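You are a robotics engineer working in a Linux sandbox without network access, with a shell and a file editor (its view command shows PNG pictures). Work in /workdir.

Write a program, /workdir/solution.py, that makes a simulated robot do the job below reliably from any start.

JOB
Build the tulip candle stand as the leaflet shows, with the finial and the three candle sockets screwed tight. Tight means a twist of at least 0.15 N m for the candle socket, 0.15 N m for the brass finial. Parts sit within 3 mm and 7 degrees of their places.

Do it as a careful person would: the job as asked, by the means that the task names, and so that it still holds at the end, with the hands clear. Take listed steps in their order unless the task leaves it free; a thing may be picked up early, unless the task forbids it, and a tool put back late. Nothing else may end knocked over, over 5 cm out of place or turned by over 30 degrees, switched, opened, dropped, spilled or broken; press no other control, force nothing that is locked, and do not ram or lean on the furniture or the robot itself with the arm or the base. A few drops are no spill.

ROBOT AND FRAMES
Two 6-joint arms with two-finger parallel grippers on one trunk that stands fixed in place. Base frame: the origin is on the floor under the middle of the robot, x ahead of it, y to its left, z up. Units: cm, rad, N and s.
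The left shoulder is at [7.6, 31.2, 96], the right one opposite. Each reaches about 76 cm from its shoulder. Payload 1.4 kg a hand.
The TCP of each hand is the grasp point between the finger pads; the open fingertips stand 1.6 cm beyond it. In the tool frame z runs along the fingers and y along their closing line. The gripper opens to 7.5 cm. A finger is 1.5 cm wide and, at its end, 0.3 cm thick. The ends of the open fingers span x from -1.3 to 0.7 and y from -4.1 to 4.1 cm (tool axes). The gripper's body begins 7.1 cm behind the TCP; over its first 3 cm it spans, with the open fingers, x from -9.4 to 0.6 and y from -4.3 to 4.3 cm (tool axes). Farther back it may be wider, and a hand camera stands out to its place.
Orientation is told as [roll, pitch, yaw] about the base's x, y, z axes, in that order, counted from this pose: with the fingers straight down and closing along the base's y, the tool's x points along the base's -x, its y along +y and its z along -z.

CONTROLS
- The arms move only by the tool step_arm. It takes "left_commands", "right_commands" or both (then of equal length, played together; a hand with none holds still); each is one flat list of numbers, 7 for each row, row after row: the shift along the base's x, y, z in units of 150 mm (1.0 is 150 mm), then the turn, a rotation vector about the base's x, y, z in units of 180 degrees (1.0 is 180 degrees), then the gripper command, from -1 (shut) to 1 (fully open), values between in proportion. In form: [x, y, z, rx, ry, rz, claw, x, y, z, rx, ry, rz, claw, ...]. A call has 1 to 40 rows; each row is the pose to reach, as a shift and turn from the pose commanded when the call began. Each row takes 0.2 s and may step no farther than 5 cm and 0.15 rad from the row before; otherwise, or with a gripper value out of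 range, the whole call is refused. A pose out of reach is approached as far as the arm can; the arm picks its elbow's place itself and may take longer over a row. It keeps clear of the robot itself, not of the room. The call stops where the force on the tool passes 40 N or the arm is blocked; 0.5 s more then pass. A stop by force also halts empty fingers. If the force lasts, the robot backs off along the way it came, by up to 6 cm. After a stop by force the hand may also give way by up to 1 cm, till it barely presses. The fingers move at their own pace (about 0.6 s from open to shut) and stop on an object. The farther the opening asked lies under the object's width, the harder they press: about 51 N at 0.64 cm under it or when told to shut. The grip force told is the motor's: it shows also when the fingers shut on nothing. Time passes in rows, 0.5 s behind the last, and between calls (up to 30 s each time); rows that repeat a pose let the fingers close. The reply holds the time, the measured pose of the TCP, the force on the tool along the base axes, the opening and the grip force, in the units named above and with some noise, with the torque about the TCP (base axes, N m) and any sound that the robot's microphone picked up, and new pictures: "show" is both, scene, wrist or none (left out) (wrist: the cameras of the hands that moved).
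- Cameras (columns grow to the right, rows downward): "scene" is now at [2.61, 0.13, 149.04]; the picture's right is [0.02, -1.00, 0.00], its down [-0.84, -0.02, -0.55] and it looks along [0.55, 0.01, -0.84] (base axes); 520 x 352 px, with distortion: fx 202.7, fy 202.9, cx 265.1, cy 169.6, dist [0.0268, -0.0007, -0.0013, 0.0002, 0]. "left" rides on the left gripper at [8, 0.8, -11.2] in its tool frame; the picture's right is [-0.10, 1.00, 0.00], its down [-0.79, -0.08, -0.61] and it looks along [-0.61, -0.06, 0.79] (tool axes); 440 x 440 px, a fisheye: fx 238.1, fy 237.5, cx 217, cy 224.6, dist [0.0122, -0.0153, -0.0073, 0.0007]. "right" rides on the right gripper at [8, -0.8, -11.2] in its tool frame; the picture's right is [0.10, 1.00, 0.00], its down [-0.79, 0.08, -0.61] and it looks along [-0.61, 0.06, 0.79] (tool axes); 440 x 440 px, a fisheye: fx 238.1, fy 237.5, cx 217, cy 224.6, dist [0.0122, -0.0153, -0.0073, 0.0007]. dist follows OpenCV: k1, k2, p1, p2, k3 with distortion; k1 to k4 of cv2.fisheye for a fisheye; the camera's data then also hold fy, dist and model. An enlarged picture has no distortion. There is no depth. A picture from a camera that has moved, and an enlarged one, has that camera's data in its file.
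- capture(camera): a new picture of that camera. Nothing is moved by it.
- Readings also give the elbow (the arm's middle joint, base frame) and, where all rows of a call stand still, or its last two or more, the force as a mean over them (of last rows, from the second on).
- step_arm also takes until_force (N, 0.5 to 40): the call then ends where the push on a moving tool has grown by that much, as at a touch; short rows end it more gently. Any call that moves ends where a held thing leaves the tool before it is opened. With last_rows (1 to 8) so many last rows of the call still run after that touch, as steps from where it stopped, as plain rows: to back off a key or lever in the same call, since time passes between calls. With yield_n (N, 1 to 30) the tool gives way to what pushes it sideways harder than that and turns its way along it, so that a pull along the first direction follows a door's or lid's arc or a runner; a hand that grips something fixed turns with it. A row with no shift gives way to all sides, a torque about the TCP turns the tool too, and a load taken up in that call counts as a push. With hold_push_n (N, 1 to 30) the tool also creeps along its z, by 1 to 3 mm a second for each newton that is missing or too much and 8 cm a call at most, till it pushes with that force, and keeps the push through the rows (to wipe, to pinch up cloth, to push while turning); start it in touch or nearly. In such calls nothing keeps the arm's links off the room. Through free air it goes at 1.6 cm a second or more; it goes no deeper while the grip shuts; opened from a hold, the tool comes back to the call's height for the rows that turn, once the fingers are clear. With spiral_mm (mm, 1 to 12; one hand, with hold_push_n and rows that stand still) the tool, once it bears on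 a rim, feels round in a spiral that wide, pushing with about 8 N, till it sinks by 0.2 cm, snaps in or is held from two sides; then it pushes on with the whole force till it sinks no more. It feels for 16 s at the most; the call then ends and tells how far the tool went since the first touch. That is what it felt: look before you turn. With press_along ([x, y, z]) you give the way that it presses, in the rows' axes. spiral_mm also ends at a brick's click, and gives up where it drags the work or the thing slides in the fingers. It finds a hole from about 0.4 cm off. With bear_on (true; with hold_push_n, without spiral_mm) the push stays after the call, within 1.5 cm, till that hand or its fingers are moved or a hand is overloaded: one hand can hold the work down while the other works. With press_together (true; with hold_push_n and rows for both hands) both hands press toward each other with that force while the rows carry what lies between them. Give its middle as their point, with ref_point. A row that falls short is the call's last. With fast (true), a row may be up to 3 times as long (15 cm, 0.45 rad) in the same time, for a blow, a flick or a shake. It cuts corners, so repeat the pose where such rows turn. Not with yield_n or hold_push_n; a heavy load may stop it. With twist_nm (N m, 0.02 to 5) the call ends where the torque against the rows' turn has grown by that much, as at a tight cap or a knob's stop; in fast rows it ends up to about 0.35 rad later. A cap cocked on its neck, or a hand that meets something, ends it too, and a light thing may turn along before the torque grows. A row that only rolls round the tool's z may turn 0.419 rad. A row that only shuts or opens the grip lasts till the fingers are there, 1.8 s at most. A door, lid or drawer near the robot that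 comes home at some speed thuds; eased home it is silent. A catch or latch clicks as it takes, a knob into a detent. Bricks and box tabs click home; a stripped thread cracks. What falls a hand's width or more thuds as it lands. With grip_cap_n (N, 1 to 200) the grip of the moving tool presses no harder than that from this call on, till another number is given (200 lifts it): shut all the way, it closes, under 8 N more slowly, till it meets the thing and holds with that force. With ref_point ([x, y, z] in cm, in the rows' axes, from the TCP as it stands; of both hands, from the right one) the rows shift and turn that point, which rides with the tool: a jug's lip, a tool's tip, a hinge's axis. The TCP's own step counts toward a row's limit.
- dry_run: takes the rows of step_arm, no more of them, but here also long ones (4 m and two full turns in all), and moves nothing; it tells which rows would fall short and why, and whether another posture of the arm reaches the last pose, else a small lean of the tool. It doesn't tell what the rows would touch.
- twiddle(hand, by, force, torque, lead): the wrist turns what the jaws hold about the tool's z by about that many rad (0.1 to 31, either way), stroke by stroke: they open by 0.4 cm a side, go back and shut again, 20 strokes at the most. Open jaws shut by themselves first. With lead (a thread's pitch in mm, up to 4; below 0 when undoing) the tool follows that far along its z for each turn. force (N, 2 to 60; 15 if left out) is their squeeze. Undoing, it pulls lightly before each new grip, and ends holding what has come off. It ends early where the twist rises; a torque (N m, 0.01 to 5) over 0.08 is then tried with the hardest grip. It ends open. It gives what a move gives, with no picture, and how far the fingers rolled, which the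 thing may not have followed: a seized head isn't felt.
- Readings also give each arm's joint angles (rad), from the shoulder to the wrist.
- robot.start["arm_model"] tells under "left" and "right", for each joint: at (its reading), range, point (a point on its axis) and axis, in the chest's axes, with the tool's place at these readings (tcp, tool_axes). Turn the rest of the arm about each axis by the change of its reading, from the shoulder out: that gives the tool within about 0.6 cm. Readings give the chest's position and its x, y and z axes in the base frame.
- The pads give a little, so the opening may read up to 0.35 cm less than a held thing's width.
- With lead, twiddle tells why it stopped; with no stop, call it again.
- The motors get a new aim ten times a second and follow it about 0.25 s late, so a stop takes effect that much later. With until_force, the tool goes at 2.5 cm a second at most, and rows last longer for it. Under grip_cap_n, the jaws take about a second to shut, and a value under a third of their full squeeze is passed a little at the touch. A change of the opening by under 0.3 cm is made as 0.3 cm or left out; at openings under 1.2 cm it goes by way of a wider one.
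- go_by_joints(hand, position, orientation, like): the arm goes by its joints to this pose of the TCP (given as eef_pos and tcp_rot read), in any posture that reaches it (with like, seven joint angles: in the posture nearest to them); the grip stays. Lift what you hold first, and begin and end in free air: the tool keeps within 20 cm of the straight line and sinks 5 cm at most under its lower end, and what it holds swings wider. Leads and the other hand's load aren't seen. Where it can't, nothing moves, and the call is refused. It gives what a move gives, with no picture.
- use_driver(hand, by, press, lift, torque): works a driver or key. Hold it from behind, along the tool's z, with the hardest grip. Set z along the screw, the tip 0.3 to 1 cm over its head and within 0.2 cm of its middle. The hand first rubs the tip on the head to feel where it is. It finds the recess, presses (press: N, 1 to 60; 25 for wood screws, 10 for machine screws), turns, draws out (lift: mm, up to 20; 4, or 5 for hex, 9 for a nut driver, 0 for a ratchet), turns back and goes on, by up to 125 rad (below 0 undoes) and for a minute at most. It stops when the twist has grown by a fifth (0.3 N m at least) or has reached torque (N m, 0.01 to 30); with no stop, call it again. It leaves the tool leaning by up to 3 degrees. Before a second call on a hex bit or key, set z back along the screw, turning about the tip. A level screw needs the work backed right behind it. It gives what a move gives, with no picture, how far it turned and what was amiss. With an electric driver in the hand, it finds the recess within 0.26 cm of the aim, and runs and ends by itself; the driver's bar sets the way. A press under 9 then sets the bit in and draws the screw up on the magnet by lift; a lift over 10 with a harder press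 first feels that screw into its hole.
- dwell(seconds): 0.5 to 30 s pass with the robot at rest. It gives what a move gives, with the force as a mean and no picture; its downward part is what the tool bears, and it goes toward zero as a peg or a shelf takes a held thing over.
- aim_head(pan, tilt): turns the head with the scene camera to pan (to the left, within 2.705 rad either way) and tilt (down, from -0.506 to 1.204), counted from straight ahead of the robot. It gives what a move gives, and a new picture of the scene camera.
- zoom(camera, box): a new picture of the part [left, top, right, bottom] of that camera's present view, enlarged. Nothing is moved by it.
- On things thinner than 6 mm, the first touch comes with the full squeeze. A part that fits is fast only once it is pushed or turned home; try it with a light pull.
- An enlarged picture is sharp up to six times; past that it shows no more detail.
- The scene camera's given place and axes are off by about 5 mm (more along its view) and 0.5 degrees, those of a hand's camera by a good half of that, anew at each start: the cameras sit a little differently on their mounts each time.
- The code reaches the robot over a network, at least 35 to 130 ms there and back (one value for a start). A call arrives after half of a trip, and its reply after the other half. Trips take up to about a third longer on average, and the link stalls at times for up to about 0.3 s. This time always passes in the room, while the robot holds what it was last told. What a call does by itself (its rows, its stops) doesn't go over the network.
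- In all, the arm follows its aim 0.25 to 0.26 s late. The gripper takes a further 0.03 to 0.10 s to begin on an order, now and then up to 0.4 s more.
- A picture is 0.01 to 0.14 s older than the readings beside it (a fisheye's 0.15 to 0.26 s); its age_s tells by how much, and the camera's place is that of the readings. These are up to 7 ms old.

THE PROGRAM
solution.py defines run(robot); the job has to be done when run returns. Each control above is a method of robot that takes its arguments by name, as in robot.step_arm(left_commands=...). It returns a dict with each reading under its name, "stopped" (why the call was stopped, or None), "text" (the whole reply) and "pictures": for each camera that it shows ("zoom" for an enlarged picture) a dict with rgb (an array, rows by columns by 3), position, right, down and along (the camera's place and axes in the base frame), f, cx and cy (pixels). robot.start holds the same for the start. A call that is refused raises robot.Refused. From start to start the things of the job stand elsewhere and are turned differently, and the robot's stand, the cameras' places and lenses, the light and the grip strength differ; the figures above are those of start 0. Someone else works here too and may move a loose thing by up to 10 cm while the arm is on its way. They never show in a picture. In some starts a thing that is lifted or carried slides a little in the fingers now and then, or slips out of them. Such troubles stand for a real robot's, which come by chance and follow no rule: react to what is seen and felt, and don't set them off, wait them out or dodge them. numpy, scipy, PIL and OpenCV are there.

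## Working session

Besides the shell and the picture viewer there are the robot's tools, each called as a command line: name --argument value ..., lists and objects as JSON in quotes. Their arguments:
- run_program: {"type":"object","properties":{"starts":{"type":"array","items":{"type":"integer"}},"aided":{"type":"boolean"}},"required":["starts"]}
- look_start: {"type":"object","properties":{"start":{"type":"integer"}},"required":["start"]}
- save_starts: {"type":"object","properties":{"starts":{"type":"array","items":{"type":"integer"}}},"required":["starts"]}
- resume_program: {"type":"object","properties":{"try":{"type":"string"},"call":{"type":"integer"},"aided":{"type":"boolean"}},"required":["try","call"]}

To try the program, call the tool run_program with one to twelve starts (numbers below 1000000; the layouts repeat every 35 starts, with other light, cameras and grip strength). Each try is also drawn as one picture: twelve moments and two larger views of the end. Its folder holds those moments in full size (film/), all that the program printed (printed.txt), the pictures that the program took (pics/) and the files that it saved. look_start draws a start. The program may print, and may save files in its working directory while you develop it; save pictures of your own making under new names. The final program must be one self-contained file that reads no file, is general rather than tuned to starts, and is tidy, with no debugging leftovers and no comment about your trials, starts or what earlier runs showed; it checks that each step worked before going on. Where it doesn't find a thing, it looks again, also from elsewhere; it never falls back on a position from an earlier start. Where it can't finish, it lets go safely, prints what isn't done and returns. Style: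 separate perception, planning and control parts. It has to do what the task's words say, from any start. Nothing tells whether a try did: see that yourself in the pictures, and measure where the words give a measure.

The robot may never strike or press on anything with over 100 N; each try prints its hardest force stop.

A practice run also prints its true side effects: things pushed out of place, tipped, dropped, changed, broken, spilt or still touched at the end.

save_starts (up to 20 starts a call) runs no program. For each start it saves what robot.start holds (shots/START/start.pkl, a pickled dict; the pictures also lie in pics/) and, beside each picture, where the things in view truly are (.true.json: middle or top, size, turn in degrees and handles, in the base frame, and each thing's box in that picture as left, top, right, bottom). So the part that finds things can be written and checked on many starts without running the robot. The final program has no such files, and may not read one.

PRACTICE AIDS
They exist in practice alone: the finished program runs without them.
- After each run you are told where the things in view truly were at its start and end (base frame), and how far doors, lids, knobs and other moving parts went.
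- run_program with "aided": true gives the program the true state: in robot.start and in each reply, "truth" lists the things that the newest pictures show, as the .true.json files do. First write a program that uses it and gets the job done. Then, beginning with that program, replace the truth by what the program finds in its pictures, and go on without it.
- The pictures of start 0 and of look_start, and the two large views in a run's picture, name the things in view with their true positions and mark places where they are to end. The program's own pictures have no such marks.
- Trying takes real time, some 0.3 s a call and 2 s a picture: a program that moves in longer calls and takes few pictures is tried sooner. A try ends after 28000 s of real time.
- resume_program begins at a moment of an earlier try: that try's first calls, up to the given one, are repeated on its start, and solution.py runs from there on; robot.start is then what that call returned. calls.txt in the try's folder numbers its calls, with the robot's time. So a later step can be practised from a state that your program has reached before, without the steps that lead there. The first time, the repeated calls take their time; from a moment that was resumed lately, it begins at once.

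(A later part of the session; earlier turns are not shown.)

```bash
cd /workdir; cat src/50_plan.py
```

```text
# =====================================================================================
# Planning: grasps, viewpoints and ways through free air
# =====================================================================================

AZIMUTHS = np.arange(-180, 180, 10) * DEG
TILTS = np.array([30, 35, 25, 40, 20, 45]) * DEG


def grasp(kind, at, azimuth, tilt):
    """The tool's pose that grips a part at a pose; azimuth and tilt are counted as if the part were set upright."""
    axes = turn_between(Z, at[:3, 2]) @ pointing(azimuth, tilt)
    ahead = np.cross(axes[:, 1], at[:3, 2])
    tip = apply(at, (kind.grip_at, 0, kind.tip_height + 1.1 * max(0.0, -math.sin(tilt))))
    return pose(tip - (0.56 * math.cos(tilt) - 0.4 * math.sin(tilt)) * ahead - axes @ FINGER_TIP, axes)


def holds(at, to_mount):
    """The tilts, the best first, and for each the azimuths, with which a part may be gripped to mount or else to move it."""
    if not is_lying(at):
        return [(tilt, AZIMUTHS) for tilt in TILTS]
    along = azimuth_of(at[:3, 2])
    if to_mount:
        return [(tilt * DEG, [along]) for tilt in (72, 80, 65, 90)]
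    return [((lean + 90 * side) * DEG, [along + math.pi * (side < 0)]) for lean in (10, 0, 20, 30, -15) for side in (1, -1)]


def holding_at(part, seat, height, azimuth):
    """The tool's pose that holds its part a height above a seat."""
    there = seat.at @ pose(height * Z)
    if part.kind.round:
        there = there @ upright((0, 0, 0), azimuth - attitude(there @ inv(part.local))[0])
    return there @ inv(part.local)


def hand_balls(opening):
    """Balls (x, y, z, radius) in the tool's axes that stand for the fingers, the gripper, the camera and the wrist."""
    balls = []
    for side in (1, -1):
        sections = (FINGER_SECTIONS + (0, opening / 2, 0)) * (1, side, 1)
        for near, far in zip(sections[:-1], sections[1:]):
            for share in (0, 0.33, 0.67):
                corners = near + share * (far - near)
                balls += [(*point, 0.05) for point in (*corners, (corners[0] + corners[1]) / 2, (corners[2] + corners[3]) / 2)]
    balls += [(x, y, -9, 2.2) for x in (-7.6, -4.4, -1.2) for y in (-4, 0, 4)]
    balls += [(-4.4, 0, z, 3.4) for z in (-13, -17, -21, -25)]
    balls += [(8.5, 0, -12, 2.3), (5, 0, -12.5, 1.3), (2, 0, -12.5, 1.3)]
    return np.array(balls)


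def part_balls(kind):
    """Balls in the part's axes that stand for its underside and flanks."""
    return np.array([(x + radius * math.cos(a), y + radius * math.sin(a), z, 0.05) for x, y, radius, low, high in kind.bulk
                     for a in np.arange(8) * math.pi / 4 for z in (low, high)])


def placed(balls, at):
    return np.c_[apply(at, balls[:, :3]), balls[:, 3]]


def arm_balls(arm, joints):
    """Balls that stand for a whole arm in a posture."""
    tool, _, points = arm.chain.forward(joints + arm.offsets)
    forearm = [(*(points[2] + share * (points[3] - points[2])), 4.5) for share in np.linspace(0, 1, 5)]
    return np.vstack([placed(hand_balls(arm.opening), tool), forearm])


class Obstacles:
    """Parts as upright cylinders, and other things as balls."""

    def __init__(self, bodies, balls=None, floor=-np.inf):
        rows = [np.c_[apply(at, np.c_[kind.bulk[:, :2], kind.bulk[:, 3:].mean(axis=1)]), kind.bulk[:, 2],
                      (kind.bulk[:, 4] - kind.bulk[:, 3]) / 2] for kind, at in bodies]
        self.cylinders = np.vstack(rows) if rows else np.array([[0, 0, -1e3, 0, 0]])
        self.balls, self.floor = balls, floor

    def clearance(self, balls):
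        offset = balls[:, None, :3] - self.cylinders[:, :3]
        out = np.hypot(offset[..., 0], offset[..., 1]) - self.cylinders[:, 3]
        up = np.abs(offset[..., 2]) - self.cylinders[:, 4]
        gaps = np.hypot(np.maximum(out, 0), np.maximum(up, 0)) + np.minimum(np.maximum(out, up), 0)
        least = np.min(np.minimum(gaps.min(axis=1), balls[:, 2] - self.floor) - balls[:, 3])
        if self.balls is not None:
            apart = np.linalg.norm(balls[:, None, :3] - self.balls[:, :3], axis=2) - balls[:, 3:] - self.balls[:, 3]
            least = min(least, apart.min() - 1.5)
        return float(least)


class Planner:
    """Chooses poses and ways from what the eyes know."""

    def __init__(self, eyes, arms):
        self.eyes, self.arms = eyes, arms

    def other(self, arm):
        return self.arms[1] if arm is self.arms[0] else self.arms[0]

    def obstacles(self, without=(), arm=None, floor=-np.inf):
        """The parts but those named and, for an arm, the other arm."""
        bodies = [(part.kind, part.at) for part in self.eyes.parts if part not in without]
        other = None if arm is None else self.other(arm)
        return Obstacles(bodies, other and arm_balls(other, other.joints), self.eyes.level + floor)

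    def around(self, seat, part):
        """What a hand that holds a part on a seat may run into; what lies right under the part is always cleared."""
        under = [other for other in self.eyes.stand if other.seat and np.linalg.norm((other.seat.at - seat.at)[:2, 3]) < 0.5]
        return self.obstacles([part, *under])

    @staticmethod
    def rest_pose(arm):
        return pose((22, 42 * arm.sign, 99), pointing(0.3 * arm.sign, 25 * DEG))

    def viewpoint(self, arm, point, turn=0.0, tilt=15 * DEG, back=11.0):
        """A pose, above all the parts, from which an arm's camera overlooks a point."""
        azimuth = self.bearing(arm, point) + turn
        for extra in range(0, 25, 2):
            at = pose(np.r_[point[:2], self.summit() + 5.5] - (back + extra) * heading(azimuth), pointing(azimuth, tilt))
            if arm.chain.room(arm.solve(at)) > 0.15:
                return at
        raise Trouble('the %s arm has no viewpoint' % arm.side)

    def summit(self):
        """How high the stand reaches."""
        return max([self.eyes.level + STUD_TOP] + [part.at[2, 3] + part.kind.height for part in self.eyes.stand])

    def hover(self, seat):
        """The height above a seat at which a part is clear of the stand, wherever that may have been pushed."""
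        return max(seat.entry + 1.8, self.summit() + 0.8 - seat.at[2, 3])

    @staticmethod
    def way_up(arm, height):
        """A track that lifts the tool by a height; where that is out of reach, it also draws back and tilts."""
        start = arm.at
        back = -heading(attitude(start)[0])
        for lift in (height, 0.7 * height, 0.4 * height):
            for slant in (0, 0.3, 0.6, 1.0):
                try:
                    return arm.track(line(start, nudged(start, np.r_[lift * (Z + slant * back), -0.25 * slant * start[:3, 1]]), 0.8))
                except Trouble:
                    continue
        return [arm.joints]

    def route(self, arm, goal):
        """A track of joint readings from where the arm is up, across and down to a goal."""
        start, end = arm.at, arm.solve(goal)
        if arm.chain.room(end) < 0.03:
            raise Trouble('the %s arm does not reach' % arm.side)
        balls = hand_balls(max(arm.opening, arm.width))
        if arm.held:
            balls = np.vstack([balls, placed(part_balls(arm.held.kind), arm.held.local)])
        room = self.obstacles([arm.held], arm, floor=1.5)
        floor = min(start[2, 3], goal[2, 3])
        best = None
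        for back in (0, 5, 10, 15):
            for height in floor + np.array([0, 2, 4, 6, 8, 10, 12, 15, 18, 21, 24, 27]):
                vias = [self.raised(arm, at, height, back) for at in (start, goal)]
                first, last = arm.solve(vias[0], arm.joints), arm.solve(vias[1], end)
                if min(arm.chain.room(first), arm.chain.room(last)) < 0.05:
                    break
                across = [arm.tool_at(first + share * (last - first)) for share in np.linspace(0, 1, 14)]
                gap = min(room.clearance(placed(balls, at)) for at in across)
                for at, via in zip((start, goal), vias):
                    there = room.clearance(placed(balls, at))
                    for share in (0.25, 0.5, 0.75):
                        on_way = room.clearance(placed(balls, between(at, via, share)))
                        gap = min(gap, on_way if on_way < min(there, 2.0) - 0.3 else np.inf)
                if best is None or gap > best[0] + 0.2:
                    best = gap, vias, first, last
                if gap >= 2.5:
                    break
            if best and best[0] >= 2.5:
                break
        if best is None or best[0] < 0.6:
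            raise Trouble('the %s arm has no free way' % arm.side)
        _, vias, first, last = best
        track = arm.track(line(start, vias[0], 2.5)) if np.abs(difference(vias[0], start)).max() > 0.1 else []
        way = np.linalg.norm(vias[1][:3, 3] - vias[0][:3, 3])
        count = math.ceil(1.5 * max(way / 3.5, np.abs(last - first).max() / 0.12) + 0.5)
        track += [first + share * (last - first) for share in eased(count)]
        if np.abs(difference(vias[1], goal)).max() > 0.1:
            track += [arm.solve(at, last) for at in line(vias[1], goal, 2.0)]
        return track

    @staticmethod
    def raised(arm, at, height, back):
        """The pose lifted to a height and, where that is far up, drawn back toward the arm's base."""
        lift = max(0.0, height - at[2, 3])
        return shifted(at, lift * Z - back * unit((at[:3, 3] - arm.chain.base) * (1, 1, 0)))

    @staticmethod
    def bearing(arm, point):
        return azimuth_of(point - arm.chain.base)

    def ease(self, arm, poses, opening, room):
        """How comfortable a set of tool poses is: 1 at best, under 0 when out of reach or in the way of something."""
        balls, joints, worst = hand_balls(opening), None, 1.0
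        for at in poses:
            joints = arm.solve(at, joints)
            worst = min(worst, (arm.chain.room(joints) - 0.08) / 0.3)
            if worst < 0:
                return worst
            worst = min(worst, (room.clearance(placed(balls, at)) - 0.1) / 1.0)
        return worst

    def watching(self, arm, point, away_from):
        """A pose from which an idle arm's camera sees a point from the side, across the line of the working camera."""
        room, options = self.obstacles(arm=arm, floor=2.0), []
        sight = point - away_from
        for turn in np.arange(-60, 61, 15) * DEG:
            azimuth = self.bearing(arm, point) + turn
            for distance, rise, tilt in ((24, 4, 45), (24, 8, 40), (28, 4, 45), (28, 10, 40), (32, 12, 40)):
                axes = pointing(azimuth, tilt * DEG)
                eye = point - distance * heading(azimuth) + rise * Z
                at = pose(eye - axes @ arm.camera.nominal[:3, 3], axes)
                joints = arm.solve(at)
                if arm.chain.room(joints) < 0.15:
                    continue
                gap = room.clearance(arm_balls(arm, joints))
                across = abs(math.sin(azimuth - azimuth_of(sight)))
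                options.append((min(gap, 3.5) + 3 * across - 0.08 * distance - 0.05 * rise - 0.2 * abs(turn), gap, at))
        options = [option for option in options if option[1] > 2.0]
        return max(options, key=lambda option: option[0])[2] if options else None

    def comfort(self, arm, tools, heights, opening, room, lead=0.0):
        """For each tool pose, how well an arm manages it at some heights above; it likes to point a lead past its bearing."""
        scores = []
        for tool in tools:
            turn = wrap(attitude(tool)[0] - self.bearing(arm, tool[:3, 3]))
            ease = self.ease(arm, [shifted(tool, h * Z) for h in heights], opening, room) if abs(turn) < 1.75 else -1
            scores.append(ease - 0.2 * (turn - lead) ** 2 if ease > 0 else -np.inf)
        return np.array(scores)

    def choose_hold(self, arm, part, at, seat):
        """A score, and the tilt and the azimuth with which an arm best takes a part from a pose, to a seat if there is one."""
        kind, room, best = part.kind, self.obstacles([part], floor=TRAY_FLOOR - 0.7), (-np.inf, None, None)
        for rank, (tilt, azimuths) in enumerate(holds(at, bool(seat))):
            if best[0] > 1.95 - 0.1 * rank:
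                break
            tools = [grasp(kind, at, azimuth, tilt) for azimuth in azimuths]
            scores = self.comfort(arm, tools, (0, kind.lift), kind.opening, room) - 0.1 * rank
            if seat and np.isfinite(scores).any():
                tools = [grasp(kind, seat.at, a, tilt) for a in AZIMUTHS] if kind.round else seat.at @ inv(at) @ tools
                there = self.comfort(arm, tools, (0, max(self.hover(seat), kind.lift)), kind.opening, self.around(seat, part))
                scores += there.max() if kind.round else there
            if scores.max() > best[0]:
                best = scores.max(), tilt, azimuths[np.argmax(scores)]
        return best

    def choose_fetch(self, parts, seat=None):
        """The arm, the part, the tilt and the azimuth with which to take up one of some parts, or None; near ones go first."""
        pairs = sorted(((arm, part) for arm in self.arms for part in parts),
                       key=lambda pair: np.linalg.norm((pair[1].middle - pair[0].chain.base)[:2]))
        best = -np.inf, None
        for arm, part in pairs:
            score, tilt, azimuth = self.choose_hold(arm, part, part.at, seat)
            if score > best[0]:
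                best = score, (arm, part, tilt, azimuth)
            if best[0] > 0.9:
                break
        return best[1]

    def choose_azimuth(self, arm, seat):
        """The azimuth from which an arm best sets the part that it holds on a seat."""
        part = arm.held
        azimuths = AZIMUTHS if part.kind.round else AZIMUTHS[:1]
        scores = self.comfort(arm, [holding_at(part, seat, 0, a) for a in azimuths], (0, self.hover(seat)), part.kind.opening,
                              self.around(seat, part), 0.7 * part.kind.screws)
        if part.kind.round and not np.isfinite(scores).any():
            raise Trouble('the %s cannot be set down as it is held' % part.kind)
        return azimuths[np.argmax(scores)]

    def choose_seat(self, seats):
        """The seat to fill next: the farthest, so that no hand has to reach over what is mounted."""
        arm = min(self.arms, key=lambda arm: min([np.linalg.norm(part.middle - arm.chain.base) for part in self.eyes.loose
                                                  if part.kind is seats[0].kind], default=0))
        return max(seats, key=lambda seat: np.linalg.norm(apply(seat.at, seat.kind.grip_point) - arm.chain.base))

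    def choose_spot(self, arm, seat=None):
        """A tool pose that puts the held part on a free place of a tray, from where it can be taken to a seat if one is given.

        The part is to rest as it did before; where that is out of reach, it is let go just above the tray as it hangs.
        """
        part, layout, floor = arm.held, self.eyes.layout, self.eyes.level + TRAY_FLOOR
        room, balls = self.obstacles([part], floor=TRAY_FLOOR - 0.7), placed(part_balls(part.kind), part.local)
        others = self.obstacles([part])
        resting = part.rest @ inv(part.local)
        resting = rot(-Z * attitude(resting)[0]) @ resting[:3, :3]
        spots = np.array([(*(tray + (x, y)), floor) for tray in layout.trays for x in range(-12, 13, 2) for y in range(-10, 11, 2)])
        options = []
        for spot in spots[layout.lookup(layout.on_tray, spots) > part.kind.size + 1.5]:
            for turn in np.array([0, 45, -45, 80, -80]) * DEG:
                for rank, axes in enumerate([resting, pointing(0, 15 * DEG)][:1 if seat else 2]):
                    axes = rot(Z * (self.bearing(arm, spot) + turn)) @ axes
                    hull = balls[:, :3] @ axes.T
                    tool = pose(spot - np.r_[hull.mean(axis=0)[:2], hull[:, 2].min()], axes)
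                    gap = min([others.clearance(placed(balls, tool))]
                              + [np.linalg.norm(spot[:2] - holder[:2]) - 2 - part.kind.size for holder in self.eyes.holders])
                    cost = 0.02 * np.linalg.norm((spot - arm.chain.base)[:2]) + 0.2 * abs(turn) + 4 * rank
                    options.append((cost - min(gap, 3), tool))
        for _, tool in sorted(options, key=lambda option: option[0]):
            if self.ease(arm, [tool, shifted(tool, part.kind.lift * Z)], part.kind.opening, room) > 0.05 and (
                    not seat or any(self.choose_hold(hand, part, tool @ part.local, seat)[0] > 0.3 for hand in self.arms)):
                return tool
        raise Trouble('there is no good place for the %s' % part.kind)

    def site_cost(self, centres, yaws):
        """How awkward the cups are to reach when the foot stands at these places."""
        turns = yaws[:, None] + np.arange(3) * THIRD
        cups = centres[:, None] + (POCKET_RADIUS + CUP_REACH) * np.stack([np.cos(turns), np.sin(turns)], axis=2)
        cost = 0
        for arm, easy in zip(self.arms, (48, 42)):
            reach = np.linalg.norm(cups - arm.chain.base[:2], axis=2)
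            cost = cost + np.maximum(reach.max(axis=1) - easy, 0) ** 2 + np.maximum(29 - reach.min(axis=1), 0) ** 2
        return cost

    def choose_tow(self, foot, room_at):
        """The arm, and the foot's poses on the way, that bring it to a better place; None if it is good enough.

        Lifted a little by the end of a bracket, the foot swivels on its far edge and slides along that bracket.
        """
        centre, yaw = foot.at[:2, 3], azimuth_of(foot.at[:3, 0])
        now = self.site_cost(centre[None], np.array([yaw]))[0]
        margin = min(FOOT_RADIUS + 1.5, room_at(centre[None])[0] - 0.2)
        grid = np.meshgrid(yaw + np.arange(3) * THIRD, np.arange(-70, 71, 7) * DEG, np.arange(0, 24), np.arange(-49, 50, 7) * DEG)
        start, first, distance, second = (axis.ravel() for axis in grid)

        def place(index, shares):
            along = lambda angle: np.stack([np.cos(angle), np.sin(angle)], axis=-1)
            angle = start[index] + shares[0] * first[index]
            heel = centre - FOOT_HEEL * along(start[index]) + shares[1] * distance[index, None] * along(angle)
            angle = angle + shares[2] * second[index]
            return heel + FOOT_HEEL * along(angle), angle

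        stages = [np.clip(t - np.arange(3), 0, 1) for t in np.linspace(0, 3, 19)]
        cost = self.site_cost(*place(slice(None), (1, 1, 1))) + 4 * (first ** 2 + second ** 2) + 0.1 * distance
        for shares in stages:
            cost[room_at(place(slice(None), shares)[0]) < margin] = np.inf
        cost[np.cos(start) > 0.3] = np.inf
        level = foot.at[2, 3]
        room = self.obstacles([foot])
        for index in np.argsort(cost)[:400]:
            if cost[index] > 0.7 * now - 8:
                break
            poses = [upright((*xy, level), angle) for xy, angle in (place(index, shares) for shares in stages)]
            for arm in sorted(self.arms, key=lambda arm: -heading(start[index]) @ unit(arm.chain.base - foot.at[:3, 3])):
                for tilt in (35 * DEG, 45 * DEG, 55 * DEG):
                    tools = [grasp(FOOT, at, azimuth_of(at[:3, 0]) + math.pi, tilt) for at in poses]
                    if self.ease(arm, [shifted(tools[0], 4 * Z), *tools[::3], shifted(tools[-1], 4 * Z)], FOOT.opening, room) > 0.3:
                        return arm, tilt, poses
        return None

    def free_to_turn(self, arm, kind, tools, room):
        return [self.ease(arm, [tool, shifted(tool, 1.2 * Z)], kind.opening, room) > 0.1 for tool in tools]

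    def first_stroke(self, arm, seat):
        """How far an arm can turn the part that it holds on a seat clockwise."""
        angles = np.arange(1, 19) * 10 * DEG
        tools = [turned_about(arm.at, seat.at[:3, 3], -angle) for angle in angles]
        return angles[max(0, [*self.free_to_turn(arm, seat.kind, tools, self.around(seat, arm.held)), False].index(False) - 1)]

    def choose_stroke(self, arm, seat):
        """A score, the tilt, the first azimuth and the angle of the best strokes by which an arm can screw a part in."""
        kind, room, best = seat.kind, self.around(seat, seat.part), (-np.inf, None, None, None)
        turns = self.bearing(arm, seat.at[:3, 3]) + np.arange(90, -91, -10) * DEG
        for tilt in np.arange(5, 41, 5) * DEG:
            if best[0] > math.pi - tilt:
                break
            first = 0
            for last, free in enumerate(self.free_to_turn(arm, kind, [grasp(kind, seat.at, a, tilt) for a in turns], room)):
                first = first if free else last + 1
                if last > first + 2 and turns[first] - turns[last] - tilt > best[0]:
                    best = turns[first] - turns[last] - tilt, tilt, turns[first], turns[first] - turns[last]
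        return best
```

```bash
cd /workdir; cat src/60_arm.py
```

```text
# =====================================================================================
# Control: the arms
# =====================================================================================

class Link:
    """Passes calls on to the robot, and the readings in each reply on to both arms."""

    def __init__(self, robot):
        self.robot, self.arms = robot, []

    def call(self, name, **arguments):
        try:
            reply = getattr(self.robot, name)(**arguments)
        except self.robot.Refused as refusal:
            raise Trouble('the robot refused %s: %s' % (name, refusal)) from None
        for arm in self.arms:
            arm.read(reply)
        return reply


class Chain:
    """The six joints of an arm."""

    USED = [0, 1, 3, 4, 5, 6]
    STRAIGHTEST_ELBOW = 0.45

    def __init__(self, model, chest):
        self.rest = np.array(model['at'], float)[self.USED]
        self.limits = np.array(model['range'], float)[self.USED]
        self.limits[2, 0] = self.STRAIGHTEST_ELBOW
        self.points = apply(chest, np.array(model['point'])[self.USED])
        self.axes = unit(np.array(model['axis'])[self.USED] @ chest[:3, :3].T)
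        self.tool = chest @ pose(model['tcp'], square_up(np.array(model['tool_axes'], float).T))
        self.base = self.points[0]

    def forward(self, joints):
        """The tool's pose, its slope by the joints, and a point on each joint's axis."""
        turn, shift = np.eye(3), np.zeros(3)
        axes, points = np.zeros((2, 6, 3))
        for i, angle in enumerate(joints - self.rest):
            axes[i], points[i] = turn @ self.axes[i], turn @ self.points[i] + shift
            turn = turn @ rot(self.axes[i] * angle)
            shift = points[i] - turn @ self.points[i]
        tool = pose(shift, turn) @ self.tool
        return tool, np.vstack([np.cross(axes, tool[:3, 3] - points).T, axes.T]), points

    def inverse(self, goal, joints=None):
        """Joint angles that put the tool at the goal, or None."""
        if joints is None:
            bearing = azimuth_of(goal[:3, 3] - self.base)
            turn = wrap(azimuth_of(goal[:3, 1]) - math.pi / 2 - bearing)
            mirror = -np.sign(self.axes[0, 2])
            joints = np.array([-mirror * bearing, 0.4, 1.6, 0.6, math.pi / 2, 0.8 * mirror * turn])
        for _ in range(25):
            tool, slope, _ = self.forward(joints)
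            error = difference(goal, tool)
            if np.abs(error[:3]).max() < 2e-3 and np.abs(error[3:]).max() < 1e-4:
                return wrap(joints)
            step = np.linalg.lstsq(slope, error, rcond=1e-6)[0]
            joints = joints + step * min(1.0, 0.5 / np.abs(step).max())
            joints[2] = max(joints[2], 0.33)
        return None

    def room(self, joints):
        """How far the joint nearest to a limit is from it."""
        if joints is None:
            return -1.0
        return float(min(np.min(joints - self.limits[:, 0]), np.min(self.limits[:, 1] - joints)))


class Play:
    """Learns by how much each joint stays behind its aim: a bias, and friction against the way it goes."""

    GROWTH_WITH_REACH = np.array([0, 0.00026, 0, 0, 0, 0])

    def __init__(self, chain):
        self.chain = chain
        self.value = np.c_[[0, -0.002, -0.001, 0, 0, 0], [0.0045, 0.004, 0.0085, 0.008, 0.0075, 0.007]]
        self.cov = np.tile(np.diag([0.004, 0.0025]) ** 2, (6, 1, 1))

    def lag(self, way, joints):
        reach = np.linalg.norm((self.chain.forward(joints)[0][:3, 3] - self.chain.base)[:2])
        return self.value[:, 0] + way * (self.value[:, 1] + self.GROWTH_WITH_REACH * reach)

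    def drift(self, amount):
        self.cov[:, 0, 0] += amount ** 2
        self.cov[:, 1, 1] += (0.3 * amount) ** 2

    def learn(self, way, surprise, moved):
        for i in np.flatnonzero(moved):
            row = np.array([1, way[i]])
            gain = self.cov[i] @ row / (row @ self.cov[i] @ row + 0.002 ** 2)
            self.value[i] += gain * np.clip(surprise[i], -0.02, 0.02)
            self.cov[i] -= np.outer(gain, row @ self.cov[i])


class Arm:
    """One arm. As a frame it is the tool where it truly is: the joints' readings plus estimated offsets."""

    OFFSETS = np.array([0.016, 0.016, 0.016, 0.032, 0.032, 0.032])
    BACKLASH = np.array([0.0022, 0.0008, 0.0003, 0.0003, 0.0006, 0.0008])
    STIFFNESS = np.array([80.0, 80.0, 80.0, 10.0, 10.0, 10.0])

    def __init__(self, link, side, estimate):
        self.link, self.side, self.estimate = link, side, estimate
        link.arms.append(self)
        self.sign = 1 if side == 'left' else -1
        start = link.robot.start
        self.chain = Chain(start['arm_model'][side], pose(start['chest position'], square_up(np.array(start['chest axes']).T)))
        self.block = estimate.add(self.OFFSETS)
        self.play = Play(self.chain)
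        self.way, self.lash = np.zeros(6), np.zeros(6)
        self.joints, self.cached, self.shapes = None, (None, None), {}
        self.read(start)
        self.aim = self.joints
        self.opening, self.squeeze = FULL_OPENING, None
        self.held, self.lead = None, np.zeros(6)
        self.lens = start['pictures'][side]
        self.camera = Frame(self, inv(self.reading) @ camera_pose(self.lens), spread(0.28, 0.35))

    def read(self, reply):
        """Takes in the readings of a reply."""
        side = self.side
        if side + '_eef_pos' in reply:
            axes = Rotation.from_euler('xyz', reply[side + '_tcp_rot']).as_matrix() @ FINGERS_DOWN
            self.update(pose(reply[side + '_eef_pos'], axes), np.array(reply[side + '_joint angles'], float)[Chain.USED])
            self.force = np.array(reply.get(side + '_mean force', reply[side + '_force']), float)
            self.torque = np.array(reply[side + '_wrist_torque'], float)
            self.width = reply[side + '_grip_width']

    def update(self, reading, coarse):
        """Takes in the tool's pose as read, which tells the joints more finely than their own readings do."""
        joints = self.chain.inverse(reading, coarse)
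        joints = coarse if joints is None else joints
        if self.joints is not None:
            travel = np.maximum(np.abs(joints - self.joints) - 0.001, 0)
            self.lash = np.clip(self.lash + np.sign(joints - self.joints) * travel / 0.002, -1, 1)
            backlash = 0.0004 * np.minimum(travel / 0.01, 1) + 0.00015
            wander = (0.0015 * np.sqrt(travel) + 0.004 * min(np.linalg.norm(travel), 2.0)) * (1, 1, 1, 1.5, 1.5, 1.5)
            self.estimate.loosen(self.block, np.hypot(backlash, wander))
        self.reading, self.joints, self.cached = reading, joints, (None, None)

    def loosen(self, share):
        """Gives up a share of what was learnt about the offsets."""
        self.estimate.loosen(self.block, share * self.OFFSETS)

    @property
    def offsets(self):
        return self.estimate.mean[self.block]

    def posture(self):
        if self.cached[0] is not self.estimate.mean:
            self.cached = self.estimate.mean, self.chain.forward(self.joints + self.offsets - self.BACKLASH * self.lash)
        return self.cached[1]

    @property
    def at(self):
        return self.posture()[0]

    def slope(self):
        rows = np.zeros((6, len(self.estimate.mean)))
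        rows[:, self.block] = self.posture()[1]
        return rows

    @property
    def shape(self):
        width = round(self.width, 2)
        if width not in self.shapes:
            self.shapes = {width: gripper_shape(width)}
        return self.shapes[width]

    def solve(self, goal, near=None):
        """The joint readings at which the tool truly is at the goal, or None."""
        joints = self.chain.inverse(goal, None if near is None else near + self.offsets)
        return None if joints is None else joints - self.offsets

    def tool_at(self, joints):
        return self.chain.forward(joints + self.offsets)[0]

    def give(self, joints, force, torque=(0, 0, 0)):
        """By how much the aims must lead the joints for the tool to exert a force and a torque."""
        return self.chain.forward(joints)[1].T @ np.r_[np.asarray(force) / 100, torque] / self.STIFFNESS

    def track(self, path):
        """The joint readings along a path of tool poses."""
        joints, track = self.joints, []
        for goal in path:
            joints = self.solve(goal, joints)
            if self.chain.room(joints) < 0.025:
                raise Trouble('the %s arm does not reach' % self.side)
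            track.append(joints)
        return track

    def aims_for(self, track, push):
        """Aims that make the joints follow a track in spite of friction and backlash while the tool exerts a push."""
        reached, way, aims = self.joints - self.BACKLASH * self.lash, self.way.copy(), []
        aim = self.aim - self.lead
        for count, joints in enumerate(track, 1):
            moves = np.abs(joints - reached) > np.where(np.sign(joints - reached) == way, 0.0003, 0.0008)
            way = np.where(moves, np.sign(joints - reached), way)
            reached = np.where(moves, joints, reached)
            aim = np.where(moves, joints + self.BACKLASH * way + self.play.lag(way, joints), aim)
            lead = self.lead + (self.give(joints, push) - self.lead) * min(1.0, count / min(len(track), 4))
            aims.append(aim + lead)
        return aims, way, lead

    def send(self, aims, openings=None, **options):
        """Plays joint aims as rows of step_arm; tells why it was stopped, if it was."""
        openings = [self.opening] * len(aims) if openings is None else openings
        rows, last = [], self.aim
        for aim, opening in zip(aims, openings):
            step = difference(self.chain.forward(aim)[0], self.chain.forward(last)[0])
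            parts = math.ceil(max(np.linalg.norm(step[:3]) / 4.6, np.linalg.norm(step[3:]) / 0.14, 0.5))
            rows += [(last + (aim - last) * (k + 1) / parts, opening) for k in range(parts)]
            last = aim
        for first in range(0, len(rows), 40):
            origin, commands = self.chain.forward(self.aim)[0], []
            for aim, opening in rows[first:first + 40]:
                step = difference(self.chain.forward(aim)[0], origin)
                commands += [*(step[:3] / 15), *(step[3:] / math.pi), 2 * opening / FULL_OPENING - 1]
            reply = self.link.call('step_arm', **{self.side + '_commands': [float(c) for c in commands]}, **options)
            self.aim, self.opening = aim, opening
            if reply['stopped']:
                self.aim, self.lead = self.joints, np.zeros(6)
                return reply['stopped']
        return None

    def play_aims(self, aims, openings=None, **options):
        stopped = self.send(aims + aims[-1:], openings and openings + openings[-1:], **options)
        if stopped:
            raise Stop(stopped)

    def follow(self, track, push=None, openings=None, **options):
        """Moves along a track of joint readings: in touch, with a push in newtons, or else in free air."""
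        before = self.joints
        aims, self.way, self.lead = self.aims_for(track, self.bearing_force if push is None else push)
        self.play_aims(aims, openings, **options)
        self.play.drift(0.0005 + 0.004 * min(1.0, np.abs(self.joints - before).max()))
        if push is None:
            surprise = self.aim - self.joints - self.lead - self.play.lag(self.way, self.joints)
            if np.abs(surprise).max() > 0.05:
                self.aim = self.aim - surprise
            else:
                self.play.learn(self.way, surprise, (self.joints - before) * self.way > 0.004)

    @property
    def bearing_force(self):
        return Z * (self.held.kind.weight if self.held else 0.0)

    def move(self, goal, stride=1.5, push=None, **options):
        self.follow(self.track(line(self.at, goal, stride)), push, **options)

    def settle(self, goal, point, weights, tolerance, tries=6):
        """Creeps to a nearby goal with the joints that promise the least weighted error at a point of the tool."""
        for attempt in range(tries + 1):
            carry = weights[:, None] * lever(self.at[:3, :3] @ point)
            error, slope = carry @ difference(goal, self.at), carry @ self.posture()[1]
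            if np.linalg.norm(error) < tolerance or attempt == tries:
                return np.linalg.norm(error) < tolerance
            lag, bias = self.aim - self.joints - self.lead, self.play.lag(0, self.joints)
            friction, options = self.play.lag(1, self.joints) - bias, []
            for count in (1, 2, 3, 4):
                for used in map(list, combinations(range(6), count)):
                    step = np.zeros(6)
                    step[used] = np.linalg.solve(slope[:, used].T @ slope[:, used] + 4 * np.eye(count), slope[:, used].T @ error)
                    slack = np.maximum(0.75 * friction - np.sign(step) * (lag - bias), 0)
                    scatter = np.abs(np.sign(step)) * (0.001 + 0.08 * slack)
                    cost = np.sum((slope @ step - error) ** 2) + np.sum((slope * scatter) ** 2)
                    options.append((cost, step, slack))
            _, step, slack = min(options, key=lambda option: option[0])
            if self.chain.room(self.joints + step) < 0.02:
                return False
            self.way = np.where(step != 0, np.sign(step), self.way)
            self.play_aims([self.aim + step + np.sign(step) * slack])

    def bear(self, push):
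        """Exerts a push where the hand is."""
        self.follow([self.joints] * 3, push)

    def slacken(self, goal):
        """Eases off all pushes, toward a pose in which the tool is borne by what it holds."""
        joints = self.track([goal])[0]
        end, self.way, self.lead = joints + self.play.lag(0, joints), np.zeros(6), np.zeros(6)
        self.play_aims([self.aim + (end - self.aim) * share for share in eased(6)])

    def grip(self, opening, squeeze=None):
        """Opens or shuts the fingers where the hand is."""
        options = {} if squeeze in (None, self.squeeze) else {'grip_cap_n': squeeze}
        self.squeeze = squeeze or self.squeeze
        opening = min(opening, FULL_OPENING)
        self.play_aims([self.aim], [opening], **options)

    def grips(self, kind):
        """Whether the fingers are shut on something as wide as a kind of part."""
        return self.opening == 0 and abs(self.width + 0.08 - 2 * kind.grip_radius) < 0.28

    def park_at(self, goal):
        """Goes to a pose in free air by the robot's own joint motion, which also tells the aim exactly."""
        joints = self.chain.inverse(goal)
        angles = Rotation.from_matrix(goal[:3, :3] @ FINGERS_DOWN).as_euler('xyz')
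        self.link.call('go_by_joints', hand=self.side, position=[float(v) for v in goal[:3, 3]],
                       orientation=[float(v) for v in angles], like=[float(v) for v in np.insert(joints, 2, 0)])
        self.aim, self.way, self.lead = joints, np.sign(joints - self.joints), np.zeros(6)
```

```bash
cd /workdir; cat src/70_skills.py
```

```text
# =====================================================================================
# Control: handling the parts
# =====================================================================================

STROKE_TWIST, TIGHT_TWIST, FIRM_SQUEEZE, PROOF_TURN = 0.22, 0.28, 48, 15 * DEG


class Hands:
    """What the arms do with the parts, each move checked by the cameras or by feel."""

    def __init__(self, eyes, plan):
        self.eyes, self.plan = eyes, plan
        self.watchers = []

    def go(self, arm, goal, opening=None):
        arm.opening = opening or arm.opening
        arm.follow(self.plan.route(arm, goal))

    def rest(self, arm):
        goal = self.plan.rest_pose(arm)
        if np.linalg.norm(arm.at[:3, 3] - goal[:3, 3]) > 5:
            self.go(arm, goal)

    def withdraw(self, arm, height):
        arm.follow(self.plan.way_up(arm, height))

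    def calibrate(self, arm, tray):
        """Learns how an arm's readings and camera are off, by looking at a tray and at the foot."""
        eyes, foot = self.eyes, self.eyes.foot
        self.go(arm, self.plan.viewpoint(arm, np.r_[tray, 0]), FULL_OPENING)
        eyes.fit([eyes.whole(arm)], [arm, *(part for part in eyes.loose if np.linalg.norm(part.middle[:2] - tray) < 20)])
        for turn, opening in ((30 * DEG, FULL_OPENING), (-30 * DEG, 3.0)):
            self.go(arm, self.plan.viewpoint(arm, foot.at[:3, 3], turn * arm.sign, 35 * DEG, 7), opening)
            if opening == FULL_OPENING:
                foot.loosen(spread(2, 0, 0, 2))
                self.confirm(eyes.fit([eyes.whole(arm)], [arm, foot]), foot)
            self.confirm(eyes.look([arm], (foot.at[:3, 3] + 12 * Z + arm.at[:3, 3]) / 2, 7), foot)

    @staticmethod
    def confirm(fit, part, least=CLEAR):
        if fit.support([part]) < least:
            fit.undo()
            raise Trouble('the %s is not where it was' % part.kind)

    def approach(self, arm, part, goal, lift):
        """Brings the open fingers straight down round a part; goal tells the tool's pose from where the part is seen."""
        kind = part.kind
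        centre = lambda: apply(part.at, (3, 0, 11) if kind is FOOT else (kind.middle + kind.grip_point) / 2)
        radius = 1.25 * min(kind.size, 5)
        self.go(arm, shifted(goal(), lift * Z), kind.opening)
        part.loosen(spread(0.3, 1, 0.05, 3) if is_lying(part.at) else spread(0.15, 0, 0, 0.1 if kind.round else 1))
        for _ in range(3):
            self.confirm(self.eyes.look([arm], centre() + Z, max(7, radius)), part)
            off = np.linalg.norm(goal()[:2, 3] - arm.at[:2, 3])
            if off > 0.3:
                arm.move(shifted(goal(), lift * Z), 0.5)
            if off < 0.8:
                break
        arm.move(goal(), 0.5)
        if arm.at[2, 3] > goal()[2, 3] + 0.7:
            raise Trouble('the fingers met something on their way to the %s' % kind)
        self.confirm(self.eyes.look([arm], centre(), max(4.5, radius)), part, 0.25)
        arm.settle(goal(), 0 * Z, np.array([1, 1, 0.7, 4, 4, 4]), 0.13)

    def clasp(self, arm, kind, squeeze):
        arm.grip(0, squeeze)
        if not arm.grips(kind):
            arm.grip(0)
        if not arm.grips(kind):
            raise Trouble('the fingers missed the %s' % kind)

    def pick(self, arm, part, tilt, azimuth):
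        kind, turn = part.kind, azimuth - part.yaw
        self.rest(self.plan.other(arm))
        try:
            self.approach(arm, part, lambda: grasp(kind, part.at, part.yaw + turn, tilt), kind.lift)
            self.clasp(arm, kind, kind.squeeze)
        except Trouble:
            self.eyes.doubt(part)
            raise
        if part.shape is not kind.shape:
            self.eyes.holders.append(part.at[:3, 3])
        if part.seat:
            part.seat.fill(None)
            part.rest = np.eye(4)
        part.attach(arm, np.r_[0.05, 0.3, 0.05, np.array([2, 1, 2]) * DEG])
        arm.held, part.shape = part, kind.shape
        part.centre_in_hand()
        arm.move(shifted(arm.at, 3 * Z), 0.4)
        self.check_load(arm, self.eyes.look([arm], part.middle, max(4, 1.3 * kind.size)))

    def check_load(self, arm, fit):
        """Makes sure that the held part is seen as it lies in the fingers."""
        part = arm.held
        if not arm.grips(part.kind):
            raise Trouble('the %s has slipped' % part.kind)
        if fit.support([part]) < 0.5 or not part.kind.round:
            fit.retry(part, fit.promising(part, part.big_slips()))
            self.confirm(fit, part, 0.25)

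    def inspect(self, part, seat, radius):
        """Looks at a part and at its seat together."""
        kind = part.kind
        mouth, under = apply(seat.at, (0, 0, min(seat.entry, 2.5))), apply(part.at, (min(1, kind.grip_at), 0, min(kind.height / 2, 2)))
        return self.eyes.look(self.watchers, (mouth + under) / 2, max(radius, np.linalg.norm(mouth - under) / 2 + 2.5))

    def align(self, arm, seat, azimuth, height=None, tolerance=0.06, tries=6):
        part = arm.held
        height = seat.miss(part)[2] if height is None else height
        weights = np.array([1, 1, 0.25, 3.5, 3.5, 0.3 if part.kind.round else 3.5])
        arm.settle(holding_at(part, seat, height, azimuth), part.local[:3, 3], weights, tolerance, tries)

    def line_up(self, arm, seat, azimuth):
        """Brings the held part to just above its seat, with the other hand's camera watching from the side."""
        part, watcher = arm.held, self.plan.other(arm)
        self.rest(watcher)
        self.go(arm, holding_at(part, seat, self.plan.hover(seat), azimuth))
        view = self.plan.watching(watcher, apply(seat.at, (0, 0, min(seat.entry, 4))), arm.camera.at[:3, 3])
        self.watchers = [arm] if view is None else [arm, watcher]
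        if view is not None:
            self.go(watcher, view, FULL_OPENING)
        self.eyes.foot.loosen(spread(0.15, 0, 0, 0.7))
        if seat.parent is not self.eyes.foot:
            seat.parent.loosen(spread(0.01, 0.3))
        part.allow_slip(0.15, 3 * DEG)
        fit = self.inspect(part, seat, 7)
        self.confirm(fit, self.eyes.foot, 0.28)
        self.check_load(arm, fit)
        if np.hypot(*seat.miss(part)[:2]) > 0.4:
            arm.move(holding_at(part, seat, seat.miss(part)[2], azimuth), 0.4)
        arm.move(holding_at(part, seat, seat.entry + 1.1, azimuth), 0.5)
        self.poise(arm, seat, azimuth)

    def poise(self, arm, seat, azimuth):
        """Sets the held part exactly over its seat."""
        part = arm.held
        arm.move(holding_at(part, seat, seat.entry + 0.45, azimuth), 0.3)
        part.allow_slip(0.05, DEG)
        self.check_load(arm, self.inspect(part, seat, 4.5))
        self.align(arm, seat, azimuth, seat.entry + 0.3, 0.12 if part.kind is GLASS else 0.06)

    def feed(self, arm, seat, azimuth):
        """Feeds a branch's peg into its pocket in short steps and looks after each, as it may catch and swing unfelt.

        The peg is kept toward the wrist's side of the pocket, where it does not dig in.
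        """
        part = arm.held
        side = (apply(arm.at, -17 * Z) - part.at[:3, 3]) * (1, 1, 0)
        side /= max(np.linalg.norm(side), 6)
        height = lambda: seat.miss(part)[2]
        ease = lambda to, lean: arm.move(shifted(holding_at(part, seat, to, azimuth), lean * side), 0.25, arm.bearing_force)
        for _ in range(14):
            goal = max(min(height() - 0.7, seat.entry - 0.55), -0.05)
            ease(goal, 0.08 if goal > 0 else 0.04)
            if height() > goal + 0.35:
                ease(height() + 0.1, 0.2)
                ease(goal, 0.16)
            self.review(arm, seat)
            if seat.holds(part) and height() < 0.2:
                return
            if height() > seat.entry - 0.3:
                arm.move(shifted(arm.at, (seat.entry + 0.7 - height()) * Z), 0.3)
                self.poise(arm, seat, azimuth)
            elif np.linalg.norm(seat.miss(part)[3:]) > 1.5 * DEG:
                ease(height() + 0.05, 0.04)
        raise Trouble('the %s does not go into its pocket' % part.kind)

    def review(self, arm, seat):
        """Looks how the held part stands to its seat after it may have touched that."""
        arm.held.allow_slip(0.05, 4 * DEG)
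        self.eyes.foot.loosen(spread(0.03, 0, 0, 0.3))
        self.check_load(arm, self.inspect(arm.held, seat, 4.5))

    def lower(self, arm, seat, azimuth):
        """Lets the held part down on its seat, or on the first turn of its thread, and presses lightly."""
        part = arm.held
        end = seat.entry - 0.3 if part.kind.screws else 0.0
        stops = (seat.entry - 1.5, 3.3, 2.0) if part.kind is GLASS else (seat.entry - 0.4, seat.entry - 1.1)
        for attempt in range(4):
            for height in [stop for stop in stops if stop > end + 0.4] + [end]:
                arm.move(shifted(arm.at, (height - seat.miss(part)[2]) * Z), 0.25, arm.bearing_force)
                if seat.miss(part)[2] > height + 0.45:
                    break
                if part.kind is GLASS and height == 3.3:
                    self.check_load(arm, self.inspect(part, seat, 5.5))
                if height > end:
                    self.align(arm, seat, azimuth, None, 0.09, 2)
            arm.bear(-2.0 * Z)
            self.review(arm, seat)
            if seat.miss(part)[2] < end + (0.2 if part.kind.screws else 0.3) and np.hypot(*seat.miss(part)[:2]) < 0.3:
                return
            arm.move(shifted(arm.at, (seat.entry + 0.9 - seat.miss(part)[2]) * Z), 0.3)
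            self.poise(arm, seat, azimuth)
        raise Trouble('the %s does not go on its place' % part.kind)

    def let_go(self, arm, seat):
        part = arm.held
        arm.bear(0 * Z)
        part.attach(seat.parent, spread(0.05, 1))
        arm.held = None
        seat.fill(part)
        arm.grip(part.kind.opening)

    def check_seated(self, seat):
        """Makes sure that a part that was let go sits where it belongs."""
        part = seat.part
        last = part.local
        home = seat.local @ upright((0, 0, 0), azimuth_of((inv(seat.local) @ last)[:3, 0]) * part.kind.round)
        part.put(seat.parent, home, spread(0.12, 2, 0.12, 0.1 if part.kind.round else 2))
        self.eyes.foot.loosen(spread(0.05, 0, 0, 0.5))
        fit = self.inspect(part, seat, max(5, 1.4 * part.kind.size))
        if fit.support([part]) < 0.45:
            fit.retry(part, [difference(last, home)])
        if fit.support([part]) < 0.25:
            self.eyes.lose(part)
            raise Trouble('the %s is not to be seen on its place' % part.kind)
        if not seat.holds(part):
            raise Trouble('the %s does not sit right' % part.kind)

    def turn(self, arm, seat, angle):
        """Turns the gripped part clockwise by an angle; tells whether it met a twist on the way."""
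        axis, start, parts = seat.at[:3, 3], arm.at, math.ceil(angle / (95 * DEG))
        for index in range(parts):
            shares = (index + eased(math.ceil(angle / parts / 0.1) + 1)) / parts
            track = arm.track([turned_about(start, axis, -share * angle) for share in shares])
            try:
                arm.follow(track, -1.5 * Z, twist_nm=STROKE_TWIST)
            except Stop as stop:
                if arm.grips(seat.kind) and 'force' in str(stop):
                    raise
                return True
            if arm.torque[2] > 0.8 * STROKE_TWIST:
                return True
        return False

    def is_tight(self, arm, seat):
        """Turns the gripped part on in small steps; it is tight if the twist at rest rises high, or stays up as the pads slide."""
        start, twists = arm.at, []
        for share in np.arange(1, 7) / 6:
            arm.follow(arm.track([turned_about(start, seat.at[:3, 3], -share * PROOF_TURN)]), -1.5 * Z)
            twists.append(arm.torque[2])
            if twists[-1] > TIGHT_TWIST:
                return True
        return min(twists[-2:]) > STROKE_TWIST

    def start_thread(self, arm, seat):
        """Gives the held part its first turn, where there is room for that, and tries by a light pull that its thread took."""
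        self.rest(self.plan.other(arm))
        self.watchers = [arm]
        angle = self.plan.first_stroke(arm, seat)
        if angle > 85 * DEG:
            self.turn(arm, seat, angle)
            before = arm.at
            arm.bear(2.5 * Z)
            if arm.at[2, 3] - before[2, 3] > 0.4:
                raise Trouble('the thread of the %s has not taken' % seat.kind)

    def swing(self, arm, seat, azimuth, tilt):
        """Takes the open fingers round a screwed part to another azimuth and tilt."""
        at = pose((*seat.at[:2, 3], seat.part.at[2, 3]))
        now, leaning = attitude(arm.at)
        bearing = self.plan.bearing(arm, at[:3, 3])
        now, azimuth = (bearing + wrap(angle - bearing) for angle in (now, azimuth))
        count = math.ceil(max(abs(azimuth - now), abs(tilt - leaning)) / 0.1) + 3
        arm.follow(arm.track([grasp(seat.kind, at, now + t * (azimuth - now), leaning + t * (tilt - leaning))
                              for t in eased(count)]))

    def screw(self, arm, seat):
        """Screws a part in, stroke by stroke, and tries its tightness whenever a stroke has met a twist or it looks home."""
        part, kind = seat.part, seat.kind
        _, tilt, first, angle = self.plan.choose_stroke(arm, seat)
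        if tilt is None:
            raise Trouble('there is no room to turn the %s' % kind)
        home = tight = False
        for count in range(round(24 * math.pi / angle)):
            self.swing(arm, seat, first, tilt)
            if count % 3 == 0 or home:
                part.loosen(spread(0.02, 0.3, 0.15, 0))
                self.eyes.foot.loosen(spread(0.08, 0, 0, 0.7))
                self.confirm(self.inspect(part, seat, 5), part, 0.25)
            home = home or seat.miss(part)[2] < 0.03
            arm.settle(grasp(kind, pose((*seat.at[:2, 3], part.at[2, 3])), first, tilt), 0 * Z,
                       np.array([1, 1, 0.5, 3, 3, 0.3]), 0.2, 3)
            self.clasp(arm, kind, FIRM_SQUEEZE if home else kind.squeeze)
            tight = home and self.is_tight(arm, seat)
            home = tight or self.turn(arm, seat, angle - home * PROOF_TURN)
            arm.bear(0 * Z)
            arm.grip(kind.opening)
            if tight:
                return self.swing(arm, seat, first - angle / 2, max(tilt, 20 * DEG))
        raise Trouble('the %s does not get tight' % kind)

    def put_down(self, arm, seat=None):
        """Sets the held part on a free place, which is handy for a seat if one is given, and lets it go."""
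        part, tool = arm.held, self.plan.choose_spot(arm, seat)
        self.go(arm, shifted(tool, 2.5 * Z))
        arm.move(tool, 0.3, arm.bearing_force)
        arm.bear(-2.0 * Z)
        self.release(arm)
        self.withdraw(arm, part.kind.lift)

    def release(self, arm):
        part = arm.held
        arm.bear(0 * Z)
        part.attach(self.eyes.table, spread(0.3, 2))
        arm.held = None
        arm.grip(part.kind.opening)

    def tow(self, arm, tilt, poses):
        """Draws the foot through some poses by the end of a bracket, lifting it just enough to ease it along."""
        foot = self.eyes.foot
        turn = round(wrap(azimuth_of(poses[0][:3, 0]) - foot.yaw) / THIRD) * THIRD
        foot.nominal = foot.nominal @ upright((0, 0, 0), turn)
        self.approach(arm, foot, lambda: grasp(FOOT, foot.at, foot.yaw + math.pi, tilt), 3.5)
        self.clasp(arm, FOOT, FOOT.squeeze)
        hold = inv(foot.at) @ arm.at
        try:
            arm.bear(8 * Z)
            for leg in range(3):
                tools = [at @ hold for at in poses[6 * leg:6 * leg + 7]]
                path = [between(a, b, t) for a, b in zip(tools[:-1], tools[1:])
                        for t in np.linspace(0, 1, 1 + math.ceil(np.linalg.norm((a - b)[:3, 3]) / 0.45))[1:]]
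                if path:
                    arm.follow(arm.track(path), 8 * Z + 5 * poses[6][:3, 0] * (leg == 1))
        finally:
            at = arm.at @ inv(hold)
            arm.slacken(upright((*at[:2, 3], foot.at[2, 3]), azimuth_of(at[:3, 0])) @ hold)
            at = arm.at @ inv(hold)
            foot.put(self.eyes.table, upright((*at[:2, 3], 0), azimuth_of(at[:3, 0])), spread(0.5, 0.02, 0.01, 3))
            arm.grip(3.5)
        self.withdraw(arm, 4.5)
        self.confirm(self.eyes.look([arm], foot.at[:3, 3] + 10 * Z, 8), foot)
```

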